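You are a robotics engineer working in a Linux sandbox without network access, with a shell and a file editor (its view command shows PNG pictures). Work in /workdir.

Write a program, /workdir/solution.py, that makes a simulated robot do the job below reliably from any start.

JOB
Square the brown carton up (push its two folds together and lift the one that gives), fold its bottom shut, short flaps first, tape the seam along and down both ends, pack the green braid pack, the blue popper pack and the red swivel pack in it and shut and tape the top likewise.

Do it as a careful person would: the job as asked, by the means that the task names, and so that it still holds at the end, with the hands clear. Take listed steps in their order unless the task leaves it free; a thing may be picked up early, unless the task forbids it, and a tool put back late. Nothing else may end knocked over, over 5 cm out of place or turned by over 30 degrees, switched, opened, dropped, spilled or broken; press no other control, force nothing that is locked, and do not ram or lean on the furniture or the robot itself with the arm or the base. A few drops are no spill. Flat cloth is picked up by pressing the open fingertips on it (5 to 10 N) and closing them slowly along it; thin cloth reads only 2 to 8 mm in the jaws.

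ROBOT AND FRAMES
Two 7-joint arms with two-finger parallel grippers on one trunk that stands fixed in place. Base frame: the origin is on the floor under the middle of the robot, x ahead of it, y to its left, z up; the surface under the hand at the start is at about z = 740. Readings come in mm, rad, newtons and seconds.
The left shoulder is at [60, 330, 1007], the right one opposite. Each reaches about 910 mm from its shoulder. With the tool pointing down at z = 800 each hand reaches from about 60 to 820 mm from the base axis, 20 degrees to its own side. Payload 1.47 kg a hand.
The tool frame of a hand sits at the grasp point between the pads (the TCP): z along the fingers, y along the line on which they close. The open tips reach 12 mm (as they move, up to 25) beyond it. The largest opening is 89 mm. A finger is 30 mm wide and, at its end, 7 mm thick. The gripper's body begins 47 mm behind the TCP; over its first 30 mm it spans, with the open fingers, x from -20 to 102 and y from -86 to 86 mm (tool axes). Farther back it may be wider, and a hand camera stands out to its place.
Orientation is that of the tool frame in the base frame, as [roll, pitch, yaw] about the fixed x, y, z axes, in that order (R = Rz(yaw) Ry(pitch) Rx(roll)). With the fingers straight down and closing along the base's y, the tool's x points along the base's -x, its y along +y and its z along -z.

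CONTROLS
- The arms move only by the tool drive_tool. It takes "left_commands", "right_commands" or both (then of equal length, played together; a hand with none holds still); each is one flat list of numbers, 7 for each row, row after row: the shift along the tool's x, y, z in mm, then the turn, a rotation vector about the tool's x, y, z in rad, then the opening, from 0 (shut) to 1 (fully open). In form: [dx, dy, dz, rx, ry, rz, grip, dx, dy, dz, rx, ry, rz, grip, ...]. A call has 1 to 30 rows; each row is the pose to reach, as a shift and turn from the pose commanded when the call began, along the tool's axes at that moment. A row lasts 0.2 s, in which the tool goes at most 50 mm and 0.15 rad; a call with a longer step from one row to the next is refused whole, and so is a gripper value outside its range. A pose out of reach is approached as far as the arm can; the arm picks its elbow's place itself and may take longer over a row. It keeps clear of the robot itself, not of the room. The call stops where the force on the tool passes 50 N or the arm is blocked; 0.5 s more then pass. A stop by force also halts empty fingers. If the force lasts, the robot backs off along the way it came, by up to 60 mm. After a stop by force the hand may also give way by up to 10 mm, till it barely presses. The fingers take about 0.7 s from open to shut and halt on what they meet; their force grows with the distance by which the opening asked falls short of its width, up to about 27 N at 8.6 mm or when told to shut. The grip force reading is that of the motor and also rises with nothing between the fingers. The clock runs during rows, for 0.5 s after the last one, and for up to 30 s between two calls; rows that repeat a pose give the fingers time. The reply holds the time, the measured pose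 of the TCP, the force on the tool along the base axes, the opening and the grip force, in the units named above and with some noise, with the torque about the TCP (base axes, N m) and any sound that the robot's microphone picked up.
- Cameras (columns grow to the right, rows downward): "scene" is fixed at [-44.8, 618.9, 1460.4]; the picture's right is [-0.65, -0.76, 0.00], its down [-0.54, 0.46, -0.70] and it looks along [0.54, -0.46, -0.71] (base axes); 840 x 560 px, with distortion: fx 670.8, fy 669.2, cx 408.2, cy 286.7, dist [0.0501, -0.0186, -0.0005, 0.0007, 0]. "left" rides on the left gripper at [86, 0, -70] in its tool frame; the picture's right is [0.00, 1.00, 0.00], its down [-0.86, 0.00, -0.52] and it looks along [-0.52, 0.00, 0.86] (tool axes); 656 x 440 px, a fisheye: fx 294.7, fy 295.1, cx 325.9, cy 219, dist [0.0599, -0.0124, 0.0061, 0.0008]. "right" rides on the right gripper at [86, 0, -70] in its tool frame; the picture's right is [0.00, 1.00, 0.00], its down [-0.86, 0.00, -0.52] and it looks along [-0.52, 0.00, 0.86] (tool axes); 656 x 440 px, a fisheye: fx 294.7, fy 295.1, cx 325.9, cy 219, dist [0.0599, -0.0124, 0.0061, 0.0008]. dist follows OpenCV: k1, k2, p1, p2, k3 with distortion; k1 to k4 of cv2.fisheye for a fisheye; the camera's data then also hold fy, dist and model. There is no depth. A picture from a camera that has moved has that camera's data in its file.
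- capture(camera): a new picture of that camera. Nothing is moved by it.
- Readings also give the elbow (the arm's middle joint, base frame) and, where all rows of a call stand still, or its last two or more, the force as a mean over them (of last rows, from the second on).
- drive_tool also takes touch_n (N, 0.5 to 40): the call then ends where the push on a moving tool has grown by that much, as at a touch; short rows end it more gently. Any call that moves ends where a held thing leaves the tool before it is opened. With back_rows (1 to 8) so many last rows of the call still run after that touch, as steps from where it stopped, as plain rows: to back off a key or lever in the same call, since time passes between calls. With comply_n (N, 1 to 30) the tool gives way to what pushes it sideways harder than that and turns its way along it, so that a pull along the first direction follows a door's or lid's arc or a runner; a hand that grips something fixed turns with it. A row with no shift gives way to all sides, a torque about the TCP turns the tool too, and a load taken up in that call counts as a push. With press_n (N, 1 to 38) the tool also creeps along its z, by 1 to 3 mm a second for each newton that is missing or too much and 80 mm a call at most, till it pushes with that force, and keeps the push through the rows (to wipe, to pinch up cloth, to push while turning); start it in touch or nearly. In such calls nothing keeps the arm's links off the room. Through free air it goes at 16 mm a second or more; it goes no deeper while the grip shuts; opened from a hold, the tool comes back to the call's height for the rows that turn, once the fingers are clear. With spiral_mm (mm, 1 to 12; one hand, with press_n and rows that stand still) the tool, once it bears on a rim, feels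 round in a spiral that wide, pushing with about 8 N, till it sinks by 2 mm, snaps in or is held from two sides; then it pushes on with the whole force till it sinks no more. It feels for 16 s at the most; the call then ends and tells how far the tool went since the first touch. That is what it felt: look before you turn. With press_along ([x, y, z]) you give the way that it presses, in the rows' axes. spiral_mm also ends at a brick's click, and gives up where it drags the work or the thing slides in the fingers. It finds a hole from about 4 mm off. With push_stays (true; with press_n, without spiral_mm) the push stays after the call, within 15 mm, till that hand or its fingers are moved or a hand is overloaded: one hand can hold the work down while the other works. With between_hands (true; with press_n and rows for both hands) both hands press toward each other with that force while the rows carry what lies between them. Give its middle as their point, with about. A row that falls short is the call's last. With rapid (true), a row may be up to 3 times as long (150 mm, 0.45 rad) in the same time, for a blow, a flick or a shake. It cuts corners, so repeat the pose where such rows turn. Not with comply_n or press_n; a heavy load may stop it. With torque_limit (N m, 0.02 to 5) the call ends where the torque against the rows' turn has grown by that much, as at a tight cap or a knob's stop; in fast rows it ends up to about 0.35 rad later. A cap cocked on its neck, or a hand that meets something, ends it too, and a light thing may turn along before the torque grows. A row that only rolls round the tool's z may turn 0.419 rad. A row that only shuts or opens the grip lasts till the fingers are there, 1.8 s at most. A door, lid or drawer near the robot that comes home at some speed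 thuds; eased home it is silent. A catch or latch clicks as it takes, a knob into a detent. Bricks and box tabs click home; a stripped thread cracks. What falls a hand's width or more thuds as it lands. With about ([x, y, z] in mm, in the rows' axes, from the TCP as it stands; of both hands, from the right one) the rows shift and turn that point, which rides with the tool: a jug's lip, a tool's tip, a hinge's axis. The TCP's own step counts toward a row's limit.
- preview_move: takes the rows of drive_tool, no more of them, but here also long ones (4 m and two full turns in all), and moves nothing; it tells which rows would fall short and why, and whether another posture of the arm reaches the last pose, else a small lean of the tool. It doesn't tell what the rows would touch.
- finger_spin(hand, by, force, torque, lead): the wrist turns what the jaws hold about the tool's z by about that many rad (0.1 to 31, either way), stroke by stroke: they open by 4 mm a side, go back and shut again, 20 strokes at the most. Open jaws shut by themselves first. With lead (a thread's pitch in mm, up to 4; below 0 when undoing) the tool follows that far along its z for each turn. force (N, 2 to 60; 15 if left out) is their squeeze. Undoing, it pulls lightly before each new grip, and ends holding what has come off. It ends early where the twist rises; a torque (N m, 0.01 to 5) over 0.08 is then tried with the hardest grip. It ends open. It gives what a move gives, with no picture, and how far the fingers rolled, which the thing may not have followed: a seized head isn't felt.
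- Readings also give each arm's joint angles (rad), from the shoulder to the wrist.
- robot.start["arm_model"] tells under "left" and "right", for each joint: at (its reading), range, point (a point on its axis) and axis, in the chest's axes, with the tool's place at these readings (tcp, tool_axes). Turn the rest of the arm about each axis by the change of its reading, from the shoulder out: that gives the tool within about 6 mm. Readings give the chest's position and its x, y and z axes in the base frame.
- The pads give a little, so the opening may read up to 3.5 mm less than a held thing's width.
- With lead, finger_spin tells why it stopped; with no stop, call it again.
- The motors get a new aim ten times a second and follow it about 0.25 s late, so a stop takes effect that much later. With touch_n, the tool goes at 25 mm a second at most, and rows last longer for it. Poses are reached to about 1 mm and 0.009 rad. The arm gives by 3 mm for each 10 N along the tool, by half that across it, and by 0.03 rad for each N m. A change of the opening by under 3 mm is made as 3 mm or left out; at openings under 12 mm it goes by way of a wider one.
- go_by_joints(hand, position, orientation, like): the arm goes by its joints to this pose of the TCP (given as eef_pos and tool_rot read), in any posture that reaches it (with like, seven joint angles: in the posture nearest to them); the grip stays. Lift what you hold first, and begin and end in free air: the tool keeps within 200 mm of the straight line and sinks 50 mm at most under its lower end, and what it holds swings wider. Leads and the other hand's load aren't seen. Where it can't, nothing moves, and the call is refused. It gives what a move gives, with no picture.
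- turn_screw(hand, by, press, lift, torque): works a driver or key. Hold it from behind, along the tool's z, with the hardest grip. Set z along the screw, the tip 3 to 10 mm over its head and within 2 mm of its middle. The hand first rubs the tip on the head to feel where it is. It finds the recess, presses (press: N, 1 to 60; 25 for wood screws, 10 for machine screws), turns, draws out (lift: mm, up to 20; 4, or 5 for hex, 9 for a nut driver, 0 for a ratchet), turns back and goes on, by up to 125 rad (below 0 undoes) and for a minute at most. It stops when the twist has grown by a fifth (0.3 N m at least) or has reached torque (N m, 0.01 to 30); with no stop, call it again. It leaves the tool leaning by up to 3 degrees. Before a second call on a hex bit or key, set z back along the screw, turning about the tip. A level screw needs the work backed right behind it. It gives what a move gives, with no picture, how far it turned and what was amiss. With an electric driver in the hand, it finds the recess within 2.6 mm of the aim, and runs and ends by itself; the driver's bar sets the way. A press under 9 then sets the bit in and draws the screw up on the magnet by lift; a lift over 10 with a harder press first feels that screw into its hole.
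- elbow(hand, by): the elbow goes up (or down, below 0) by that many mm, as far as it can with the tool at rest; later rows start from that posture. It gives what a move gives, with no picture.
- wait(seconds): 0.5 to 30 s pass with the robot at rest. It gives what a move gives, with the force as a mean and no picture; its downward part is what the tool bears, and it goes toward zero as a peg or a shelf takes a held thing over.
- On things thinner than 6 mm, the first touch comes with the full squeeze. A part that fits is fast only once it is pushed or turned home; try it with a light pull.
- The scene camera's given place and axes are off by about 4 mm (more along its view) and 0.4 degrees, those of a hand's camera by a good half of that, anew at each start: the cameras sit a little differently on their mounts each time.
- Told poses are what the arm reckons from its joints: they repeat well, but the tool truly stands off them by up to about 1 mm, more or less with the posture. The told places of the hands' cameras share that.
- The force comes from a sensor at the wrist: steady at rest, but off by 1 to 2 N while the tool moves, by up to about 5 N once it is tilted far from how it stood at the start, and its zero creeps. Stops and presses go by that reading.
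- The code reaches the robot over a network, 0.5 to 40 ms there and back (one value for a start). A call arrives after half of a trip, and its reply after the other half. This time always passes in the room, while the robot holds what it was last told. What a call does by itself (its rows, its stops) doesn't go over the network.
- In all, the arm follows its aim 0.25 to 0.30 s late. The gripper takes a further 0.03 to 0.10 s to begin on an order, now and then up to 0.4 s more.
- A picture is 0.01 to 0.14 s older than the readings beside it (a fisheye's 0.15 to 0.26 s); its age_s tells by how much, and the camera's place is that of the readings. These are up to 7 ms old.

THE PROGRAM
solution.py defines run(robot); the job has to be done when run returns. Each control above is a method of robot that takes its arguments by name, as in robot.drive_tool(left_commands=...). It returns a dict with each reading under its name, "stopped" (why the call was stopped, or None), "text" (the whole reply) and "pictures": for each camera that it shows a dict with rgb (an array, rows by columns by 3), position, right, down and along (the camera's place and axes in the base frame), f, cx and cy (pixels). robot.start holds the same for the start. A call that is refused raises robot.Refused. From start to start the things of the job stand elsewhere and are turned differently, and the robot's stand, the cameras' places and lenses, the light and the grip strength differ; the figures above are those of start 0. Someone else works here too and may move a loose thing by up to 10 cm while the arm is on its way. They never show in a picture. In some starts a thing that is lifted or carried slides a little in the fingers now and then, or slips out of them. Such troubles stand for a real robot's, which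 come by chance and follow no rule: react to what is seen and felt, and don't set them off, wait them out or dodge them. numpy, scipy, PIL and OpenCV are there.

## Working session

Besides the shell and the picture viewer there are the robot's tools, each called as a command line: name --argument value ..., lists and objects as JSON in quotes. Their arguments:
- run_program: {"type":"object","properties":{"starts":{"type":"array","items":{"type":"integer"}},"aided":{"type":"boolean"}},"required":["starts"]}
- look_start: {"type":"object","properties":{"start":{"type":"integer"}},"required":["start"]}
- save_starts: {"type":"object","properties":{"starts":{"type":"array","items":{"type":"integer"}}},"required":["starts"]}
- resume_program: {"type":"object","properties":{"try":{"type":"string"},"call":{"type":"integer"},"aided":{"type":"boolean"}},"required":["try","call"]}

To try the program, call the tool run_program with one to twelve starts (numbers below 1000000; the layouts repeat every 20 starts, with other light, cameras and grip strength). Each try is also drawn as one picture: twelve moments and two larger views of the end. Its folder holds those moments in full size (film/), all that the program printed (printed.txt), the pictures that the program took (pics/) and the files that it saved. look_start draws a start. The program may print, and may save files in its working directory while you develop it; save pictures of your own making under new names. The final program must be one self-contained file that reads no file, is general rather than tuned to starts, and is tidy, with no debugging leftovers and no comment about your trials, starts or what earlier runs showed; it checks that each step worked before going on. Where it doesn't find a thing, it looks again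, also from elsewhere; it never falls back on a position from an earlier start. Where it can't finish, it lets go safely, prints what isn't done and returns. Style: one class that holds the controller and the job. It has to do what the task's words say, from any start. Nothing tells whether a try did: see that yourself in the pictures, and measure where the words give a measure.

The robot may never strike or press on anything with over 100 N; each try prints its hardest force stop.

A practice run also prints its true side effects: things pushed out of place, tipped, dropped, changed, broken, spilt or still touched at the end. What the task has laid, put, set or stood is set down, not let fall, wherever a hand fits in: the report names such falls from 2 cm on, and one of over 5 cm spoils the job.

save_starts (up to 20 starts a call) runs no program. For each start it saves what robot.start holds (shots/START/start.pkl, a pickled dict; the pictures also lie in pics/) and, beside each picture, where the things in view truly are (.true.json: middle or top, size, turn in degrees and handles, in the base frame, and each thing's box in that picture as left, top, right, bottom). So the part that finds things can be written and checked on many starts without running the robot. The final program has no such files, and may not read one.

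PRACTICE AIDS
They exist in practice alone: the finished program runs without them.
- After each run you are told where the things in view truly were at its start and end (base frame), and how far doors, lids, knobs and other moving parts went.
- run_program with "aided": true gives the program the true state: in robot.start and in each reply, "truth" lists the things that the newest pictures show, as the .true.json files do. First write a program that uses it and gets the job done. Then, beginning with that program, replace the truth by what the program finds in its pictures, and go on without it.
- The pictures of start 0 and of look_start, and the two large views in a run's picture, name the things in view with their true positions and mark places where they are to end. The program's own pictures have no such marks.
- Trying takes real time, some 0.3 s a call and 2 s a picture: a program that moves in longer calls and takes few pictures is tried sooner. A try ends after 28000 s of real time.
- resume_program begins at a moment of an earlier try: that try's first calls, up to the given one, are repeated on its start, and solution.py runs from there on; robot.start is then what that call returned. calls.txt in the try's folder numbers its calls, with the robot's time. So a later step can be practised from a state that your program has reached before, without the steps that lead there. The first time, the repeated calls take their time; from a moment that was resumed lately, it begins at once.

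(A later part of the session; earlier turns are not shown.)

```bash
cd /workdir; sed -n 1,420p solution.py
```

```text
"""Squares a flat carton, shuts and tapes its bottom, packs three packs in it, shuts and tapes its top.

Lengths are in mm and angles in degrees; poses are 4 x 4 matrices in the base frame.
"""
import itertools
import time
from collections import namedtuple
from contextlib import suppress

import cv2
import numpy as np
from scipy.optimize import least_squares
from scipy.spatial.transform import Rotation

X, Y, Z = np.eye(3)
HANDS = ('left', 'right')
SIDE = {'left': 1, 'right': -1}
OTHER = {'left': 'right', 'right': 'left'}
TABLE, LEFT_SHOULDER = 740., np.array([60., 330.])
KNEE = 3.                   # an edge this many times as steep as a picture's grain counts half
LEAST_SUPPORT = .05         # of a shape, to count as seen
LEAST_CONTRAST = .13        # of tape against card
MOUNT_ERROR = np.array([2.5, 2.5, 5, .3, .3, .3])      # how far a hand's camera may be off, in shifts and turns
inv = np.linalg.inv
norm = np.linalg.norm


def sin(angle):
    return np.sin(np.radians(angle))


def cos(angle):
    return np.cos(np.radians(angle))


def unit(v):
    return np.asarray(v, float) / norm(v)


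def wrap(angle, period=360):
    return (angle + period / 2) % period - period / 2


def rot(axis, angle):
    return Rotation.from_rotvec(unit(axis) * np.radians(angle)).as_matrix()


def aim(z, x):
    """The orientation with this z axis and its x axis nearest to x."""
    z = unit(z)
    x = unit(x - z * np.dot(x, z))
    return np.column_stack([x, np.cross(z, x), z])


def pose(p, R=np.eye(3)):
    T = np.eye(4)
    T[:3, :3], T[:3, 3] = R, p
    return T


def small_poses(rows):
    """Poses from rows of three shifts and three turns."""
    rows = np.reshape(rows, (-1, 6))
    poses = np.tile(np.eye(4), (len(rows), 1, 1))
    poses[:, :3, :3], poses[:, :3, 3] = Rotation.from_rotvec(np.radians(rows[:, 3:])).as_matrix(), rows[:, :3]
    return poses


def flat_pose(x, y, yaw, z=TABLE):
    return pose([x, y, z], rot(Z, yaw))


def heading(T):
    return np.degrees(np.arctan2(T[1, 0], T[0, 0]))


def shift(v, T):
    return pose(v) @ T


def place(T, points):
    return np.asarray(points, float) @ T[:3, :3].T + T[:3, 3]


def touching(point, R, spot=(0, 0, 25)):
    """The pose that puts a spot of the tool (the tip of the shut fingers) on a point."""
    return pose(point - R @ spot, R)


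def viewing(camera, target, up):
    """The pose in which the hand's camera looks from one point at another."""
    R = aim(np.subtract(target, camera), up) @ aim([-.516, 0, .857], X).T
    return touching(camera, R, (86, 0, -70))


def blend(A, B, t):
    turn = Rotation.from_matrix(A[:3, :3].T @ B[:3, :3]).as_rotvec()
    return pose(A[:3, 3] + t * (B[:3, 3] - A[:3, 3]), A[:3, :3] @ Rotation.from_rotvec(t * turn).as_matrix())


def steps_between(A, B, step, turn):
    angle = np.degrees(Rotation.from_matrix(A[:3, :3].T @ B[:3, :3]).magnitude())
    return max(1, int(np.ceil(max(norm(B[:3, 3] - A[:3, 3]) / step, angle / turn) - 1e-6)))


def refine(way, step, turn):
    """The same way through poses that lie at most a step and a turn apart."""
    poses = [way[0]]
    for A, B in zip(way, way[1:]):
        n = steps_between(A, B, step, turn)
        poses += [blend(A, B, k / n) for k in range(1, n + 1)]
    return poses


def moved(A, B, period=180):
    """One measure of shift and turn on the table."""
    return norm((A - B)[:2, 3]) + 2 * abs(wrap(heading(A) - heading(B), period))


def slanted(angle):
    """Fingers that point down and, by an angle, ahead; the camera is on their upper side."""
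    return aim([sin(angle), 0, -cos(angle)], [cos(angle), 0, sin(angle)])


def outline(T, size):
    """Points round the foot of a block."""
    corners = np.array([[1, 1, 0], [-1, 1, 0], [-1, -1, 0], [1, -1, 0]]) * size / 2
    return place(T, np.linspace(corners, np.roll(corners, 1, 0), 60).reshape(-1, 3))


def carried(T, balls):
    return np.hstack([place(T, balls[:, :3]), balls[:, 3:]])


def gap(balls, others):
    """The least distance from each set of balls to other balls."""
    apart = norm(balls[:, :, None, :3] - others[..., :3], axis=3)
    return (apart - balls[:, :, None, 3] - others[..., 3]).min((1, 2), initial=999)


UPRIGHT = slanted(0)
NOTHING = np.zeros((0, 4))

# Balls (x, y, z, radius) that fill the gripper, in the tool frame.
GRIPPER_BALLS = np.array([[0., 0, -247, 50], [0, 0, -185, 42], [0, 0, -120, 48], [0, 28, -70, 32], [0, -28, -70, 32],
                          [90, 0, -82, 20], [-42, 0, -99, 22]])

# The mast between the arms, with its head.
MAST_BALLS = np.array([[-100., 0, z, 35] for z in range(800, 1500, 70)] + [[-80, 0, 1540, 60], [-10, 0, 1530, 60]])

# The flat carton: its two folds, from the middle of its lower long wall, and the angle of its end walls.
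LEFT_FOLD, RIGHT_FOLD, FLAT = 120., -289., 2.
# The squared carton, from its middle: x across the seam, y along it, z toward the top.
HALF_LENGTH, HALF_HEIGHT, LONG_FLAP = 123.3, 52.3, 86.
SHORT_HINGE, LONG_HINGE = np.array([0, 120., 46.5]), np.array([86., 0, 50.5])
MIDDLE_HEIGHT = {0: 52.3, 90: 88., 180: 136., 270: 88.}     # over the table, by its roll about the seam's axis
TAPING_YAW = -30.

# The tape gun as it lies: x from the handle to the head, z up from its middle plane.
GUN_LEVEL, HANDLE_WIDTH = TABLE + 29, 24.
ROLLER, ROLLER_RADIUS = np.array([142., -50, 0]), 12.5
GUN_GRASP, STEEP_GRASP = pose([-52, -17, 3], slanted(42)), pose([-62, -17, 6], slanted(12))
GUN_BALLS = np.array([[142., -50, 0, 26], [100, -30, 0, 30], [36, 35, 0, 38], [36, -13, 0, 38], [60, 11, 0, 38],
                      [12, 11, 0, 38], [-50, -17, 0, 20], [-95, -17, 0, 20], [-138, -17, 0, 20]])

BOARD, BOARD_SIZE = TABLE + 14, (170, 280, 14)
PACKS = {'green': (85, 52, 30), 'blue': (135, 42, 32), 'red': (72, 48, 26)}
FINGER_ROOM, FLOOR = 21., 7.6
# A pack's berth: the hand's turn, lean and place in the carton, and how far the pack's middle is ahead of the fingers.
Berth = namedtuple('Berth', 'turn lean x y ahead')
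BERTHS = {'green': Berth(90, 0, 0, -54, -20), 'blue': Berth(0, 0, -24, 13, 22), 'red': Berth(-90, 15, 0, 53, -22)}


# A colour: weights of the logarithms of red, green and blue, their least sum, and how telling the colour is.
COLOURS = {'brown': ((1, 0, -1), .25, 1), 'white': ((-1, 0, 1), -.3, 1), 'green': ((-.6, 1, -.4), .2, 2),
           'blue': ((-.6, -.4, 1), .3, 2), 'red': ((1, -1, 0), .6, 2)}
# Edges (two ends each) and faces (a corner and two sides each) of a colour.
Shape = namedtuple('Shape', 'edges faces colour')


def block(size, colour, at=(0, 0, 0)):
    """A block that stands on a point."""
    sides, corner = np.diag(size), np.subtract(at, [size[0] / 2, size[1] / 2, 0])
    edges, faces = [], []
    for k in range(3):
        a, b, c = np.roll(sides, k, 0)
        edges += [[corner + i * b + j * c, corner + a + i * b + j * c] for i in (0, 1) for j in (0, 1)]
        faces += [[corner + i * a, b, c] for i in (0, 1)]
    return Shape(edges, faces, colour)


def circle(x, y, z, radius, count=24):
    points = [[x + radius * cos(a), y + radius * sin(a), z] for a in np.linspace(0, 360, count + 1)]
    return list(zip(points, points[1:]))


def gun_shape(flipped=False):
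    """The tape gun with its roll on top or, flipped about its handle, with its side plate on top."""
    if flipped:
        edges, faces, colour = block((90, 23, 20), 'red', (-108, -17, -18))
        edges = [edge for edge in edges if edge[0][0] < -100]       # the handle's front end lies under the plate
        plate = [[x, y, 27] for x, y in ((-41, -2), (-41, -59), (67, -59), (147, 16), (140, 22), (100, 10))]
        rings = [edge for radius in (54.5, 37)
                 for edge in circle(36, -45, 22, radius) if edge[0][1] + edge[1][1] < -125]
        return Shape(edges + rings + list(zip(plate, plate[1:] + plate[:1])),
                     faces + [[[19, -77, 22], 34 * X, 17 * Y]], colour)
    edges, faces, colour = block((128, 23, 20), 'red', (-89, -17, -8))
    rings = circle(36, 11, 24, 54.5) + circle(36, 11, 24, 37) + circle(36, 11, 30, 14, 12) + circle(142, -50, 25, 12, 8)
    return Shape(edges + rings, faces + [[[9, -16, 24], 54 * X, 54 * Y]], colour)


def carton_shape(roll, wall, flaps):
    """The carton over the point of the table under its middle, by the angles of its walls and flaps."""
    across, along = 3.5 + 85 * sin(wall), np.array([0, 121.5 + 2 * sin(wall), 0])
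    front = np.array([across, 85 * cos(wall), 0])
    walls = ((-front - along, front - along), (front + along, along - front),
             (along - front, -front - along), (front - along, front + along))
    edges, faces = [], []
    for k, (a, b) in enumerate(walls):
        run, height = unit(b - a), (SHORT_HINGE if k < 2 else LONG_HINGE)[2] * Z
        edges.append([a - 47 * Z, a + 47 * Z])
        faces.append([a - height, b - a, 2 * height])
        for end, angles in flaps.items():
            hinge = end * (height + 1.5 * sin(angles[k]) * Z)
            c, d = a + hinge + 3 * run, b + hinge - 3 * run
            flap = (85.5 + 2 * sin(angles[k])) * (end * Z * cos(angles[k]) + np.cross(Z, run) * sin(angles[k]))
            edges += [[c, d], [c, c + flap], [d, d + flap]] + [[c + flap, d + flap]] * int(angles[k] < 85)
            faces.append([c, d - c, flap])
    R, middle = rot(Y, roll), (across if roll % 180 else MIDDLE_HEIGHT[roll]) * Z
    return Shape(np.array(edges) @ R.T + middle, np.array(faces) @ R.T + [middle, 0 * Z, 0 * Z], 'brown')


class CartonPacker:
    """The controller of both arms and the job. A step that fails raises RuntimeError."""

    def __init__(self, robot):
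        self.robot = robot
        self.state = dict(robot.start)
        self.arm_model = robot.start['arm_model']
        self.chest = np.array(robot.start['chest position'], float)
        self.aimed = {hand: self.at(hand) for hand in HANDS}
        self.grip = {hand: 1. for hand in HANDS}
        self.load = {hand: None for hand in HANDS}            # balls that fill what a hand holds
        self.mount = {hand: np.eye(4) for hand in HANDS}      # corrects the told pose of a hand's camera
        self.white = {}                                       # how a hand's camera shows white
        self.spot, self.back = None, (550, 150)               # where to work; where the free part of the table ends
        self.box = self.gun = self.board = None               # poses on the table
        self.roll, self.wall = 90, FLAT
        self.flaps = {end: np.zeros(4) for end in (-1, 1)}    # bottom and top: two short flaps, two long ones
        self.packs, self.size = {}, dict(PACKS)               # the packs yet to be packed; their sizes as they lie
        self.gun_grasp, self.gun_home, self.flipped = GUN_GRASP, None, False
        self.lifted, self.taken_from = None, {}               # the last pack lifted; where each hand took its load
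        self.attempt = 0                                      # at the present step; each looks from elsewhere

    # ------------------------------------------------------------------ readings and moves

    def call(self, control, **arguments):
        reply = getattr(self.robot, control)(**arguments)
        self.state.update(reply)
        return reply

    def at(self, hand):
        R = Rotation.from_euler('xyz', self.state[hand + '_tool_rot']).as_matrix()
        return pose(self.state[hand + '_eef_pos'], R)

    def joints(self, hand):
        return np.array(self.state[hand + '_joint angles'], float)

    def force(self, hand):
        return np.array(self.state[hand + '_ft_force'], float)

    def row(self, hand, T):
        T = inv(self.aimed[hand]) @ T
        return [*T[:3, 3].tolist(), *Rotation.from_matrix(T[:3, :3]).as_rotvec().tolist(), float(self.grip[hand])]

    def drive(self, ways, step=40, turn=8, rest=0, loose=False, **options):
        """Moves hands together, each through its poses; a loose move may fall short. Gives True if a touch ended it."""
        hands, rows = list(ways), []
        ways = [[self.aimed[hand], *np.reshape(ways[hand], (-1, 4, 4))] for hand in hands]
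        for legs in zip(*[zip(way, way[1:]) for way in ways]):
            n = max(steps_between(A, B, step, turn) for A, B in legs)
            rows += [[blend(A, B, k / n) for A, B in legs] for k in range(1, n + 1)]
        rows += rows[-1:] * rest
        while rows:
            commands = {hand + '_commands': [v for row in rows[:30] for v in self.row(hand, row[i])]
                        for i, hand in enumerate(hands)}
            reply = self.call('drive_tool', **commands, **options)
            stop = reply['stopped'] or ('out of reach' if 'out of reach' in reply['text'] else '')
            if not stop:
                self.aimed.update(zip(hands, rows[:30][-1]))
                rows = rows[30:]
                continue
            self.aimed.update({hand: self.at(hand) for hand in hands})
            if 'as much as was asked' in reply['text']:
                return True
            if loose and stop == 'out of reach':
                break
            dropped = any(self.load[hand] is not None and hand + ' hand' in stop for hand in hands)
            if dropped or 'left the tool' not in stop:      # an empty hand that lifts off a thing may be stopped too
                raise RuntimeError('a move was stopped: ' + stop)
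            nearest = np.argmin([norm(row[0][:3, 3] - self.aimed[hands[0]][:3, 3]) for row in rows[:30]])
            rows = rows[min(nearest + 1, len(rows) - 1):]
            return self.drive({hand: [row[i] for row in rows] for i, hand in enumerate(hands)},
                              step, turn, 0, loose, **options)
        return False

    def nudge(self, hand, by, **options):
        return self.drive({hand: shift(by, self.aimed[hand])}, **options)

    def set_grip(self, **openings):
        self.grip.update(openings)
        self.drive({hand: self.aimed[hand] for hand in openings}, rest=1)

    def pushing(self, hand, direction, zero):
        return (zero - self.force(hand)) @ direction

    def push(self, hand, direction, force, reach, zero=None, give=.6):
        """Goes on along a direction until the hand pushes with a force. Gives False if it meets nothing."""
        zero = self.force(hand) if zero is None else zero
        end = shift(reach * direction, self.aimed[hand])
        if self.pushing(hand, direction, zero) < 2:
            self.drive({hand: end}, step=2.5, touch_n=2.5)
        for _ in range(12):
            missing = force - self.pushing(hand, direction, zero)
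            if abs(missing) < .8 + force / 20:
                return True
            if (self.at(hand) - end)[:3, 3] @ direction > -.5 and missing > 0:
                return False
            self.nudge(hand, np.clip(give * missing, -6, 6) * direction, step=3, rest=1)
        return False

    def press(self, hand, force):
        """Presses down from where the hand is; the push stays till it moves again."""
        self.drive({hand: self.aimed[hand]}, rest=8, press_n=force,
                   press_along=(-self.aimed[hand][2, :3]).tolist(), push_stays=True)

    def travel(self, hand, way, obstacles=NOTHING):
        """Brings a hand through free air to the start of a way, in a posture that suits the whole way."""
        around = self.arm_balls(OTHER[hand])
        others, self.aimed[hand] = np.vstack([around, obstacles]), self.at(hand)
        cost, passed = self.follow(hand, self.joints(hand)[None], [self.aimed[hand], way[0]], around)
        straight = max(cost[0], self.follow(hand, passed[:, -1], way, others)[0][0])
        if not (self.free(hand, passed, around)[0] and self.in_reach(hand, way)):
            straight = np.inf
        if straight > .9:
            costs, passed = self.postures(hand, way, others)
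            targets = passed[:, 0]
            for attempt in range(10):
                effort = .06 * np.abs(targets - self.joints(hand)).sum(1) + self.swung(hand, targets, targets) / 500
                best = np.argmin(costs + effort)
                if costs[best] > straight - .3:
                    break
                if costs[best] > 12 or attempt == 9:
                    raise RuntimeError(f'the {hand} arm finds no way')
                route = self.route(hand, targets[best], around, attempt)
                if route:
                    if self.swing(hand, route) and self.in_reach(hand, way):
                        break
                    straight = np.inf
                    costs = costs + (targets[:, 5] * self.joints(hand)[5] < 0)      # it may refuse to flip the wrist
                costs = costs + (np.abs(targets - targets[best]).max(1) < .4)
        self.drive({hand: way[0]})

    def in_reach(self, hand, way):
        rows = [v for T in way for v in self.row(hand, T)]
        return 'fall short' not in self.robot.preview_move(**{hand + '_commands': rows})['text']

    def swing(self, hand, route):
        """Goes through postures by the joints, in short legs. Gives False if the robot doesn't follow them."""
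        for goal in route:
            here = self.joints(hand)
            for posture in np.linspace(here, goal, int(np.abs(goal - here).max() / .8 + 1.9))[1:]:
                (p,), (R,) = self.forward(hand, posture[None])[:2]
                try:
                    reply = self.call('go_by_joints', hand=hand, position=p.tolist(), like=posture.tolist(),
                                      orientation=Rotation.from_matrix(R).as_euler('xyz').tolist())
                except self.robot.Refused:      # it may still take the next posture
                    continue
                self.aimed[hand] = self.at(hand)
                if reply['stopped']:
                    raise RuntimeError('a move was stopped: ' + reply['stopped'])
                if np.abs(self.joints(hand) - posture).max() > .4:
                    return False
            if np.abs(self.joints(hand) - goal).max() > .4:
                return False
        return True

    def approach(self, plan, look, obstacles=NOTHING):
        """Brings the hands to the start of their planned ways and looks again, until the thing stays in place."""
        for _ in range(4):
            for hand, way in plan().items():
                self.travel(hand, way, obstacles)
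            if look() < 12:
                return plan()
        raise RuntimeError('a thing is not where it was seen')

    def grasp(self, hand, plan, look, width):
        """Follows a thing down to the second pose of the planned way and shuts the fingers on it. Gives the way."""
        for _ in range(4):
            way = self.approach(plan, look)[hand]
            self.drive({hand: shift(35 * Z, way[1])})
            if look() < 12:
                break
            self.drive({hand: way[0]})
        else:
            raise RuntimeError('a thing is not where it was seen')
        way = plan()[hand]
        self.drive({hand: shift(30 * Z, way[1])})
        if self.drive({hand: way[1]}, step=5, touch_n=7):
            raise RuntimeError('the fingers did not get round the thing')
        self.set_grip(**{hand: 0 if hand == 'left' else (width - 6) / 89})
        if abs(self.state[hand + '_opening'] - width + 1.5) > 3:
            raise RuntimeError('the thing is not in the fingers')
        self.taken_from[hand] = way[1]
        return way

    def drag(self, on_top, by, look):
        """Presses the left fingertips on top of a thing and draws it along the table."""
        stations = (160 * Z, 15 * Z, by + 15 * Z, by + 160 * Z)
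        way = self.approach(lambda: {'left': [shift(v, on_top()) for v in stations]}, look)['left']
```

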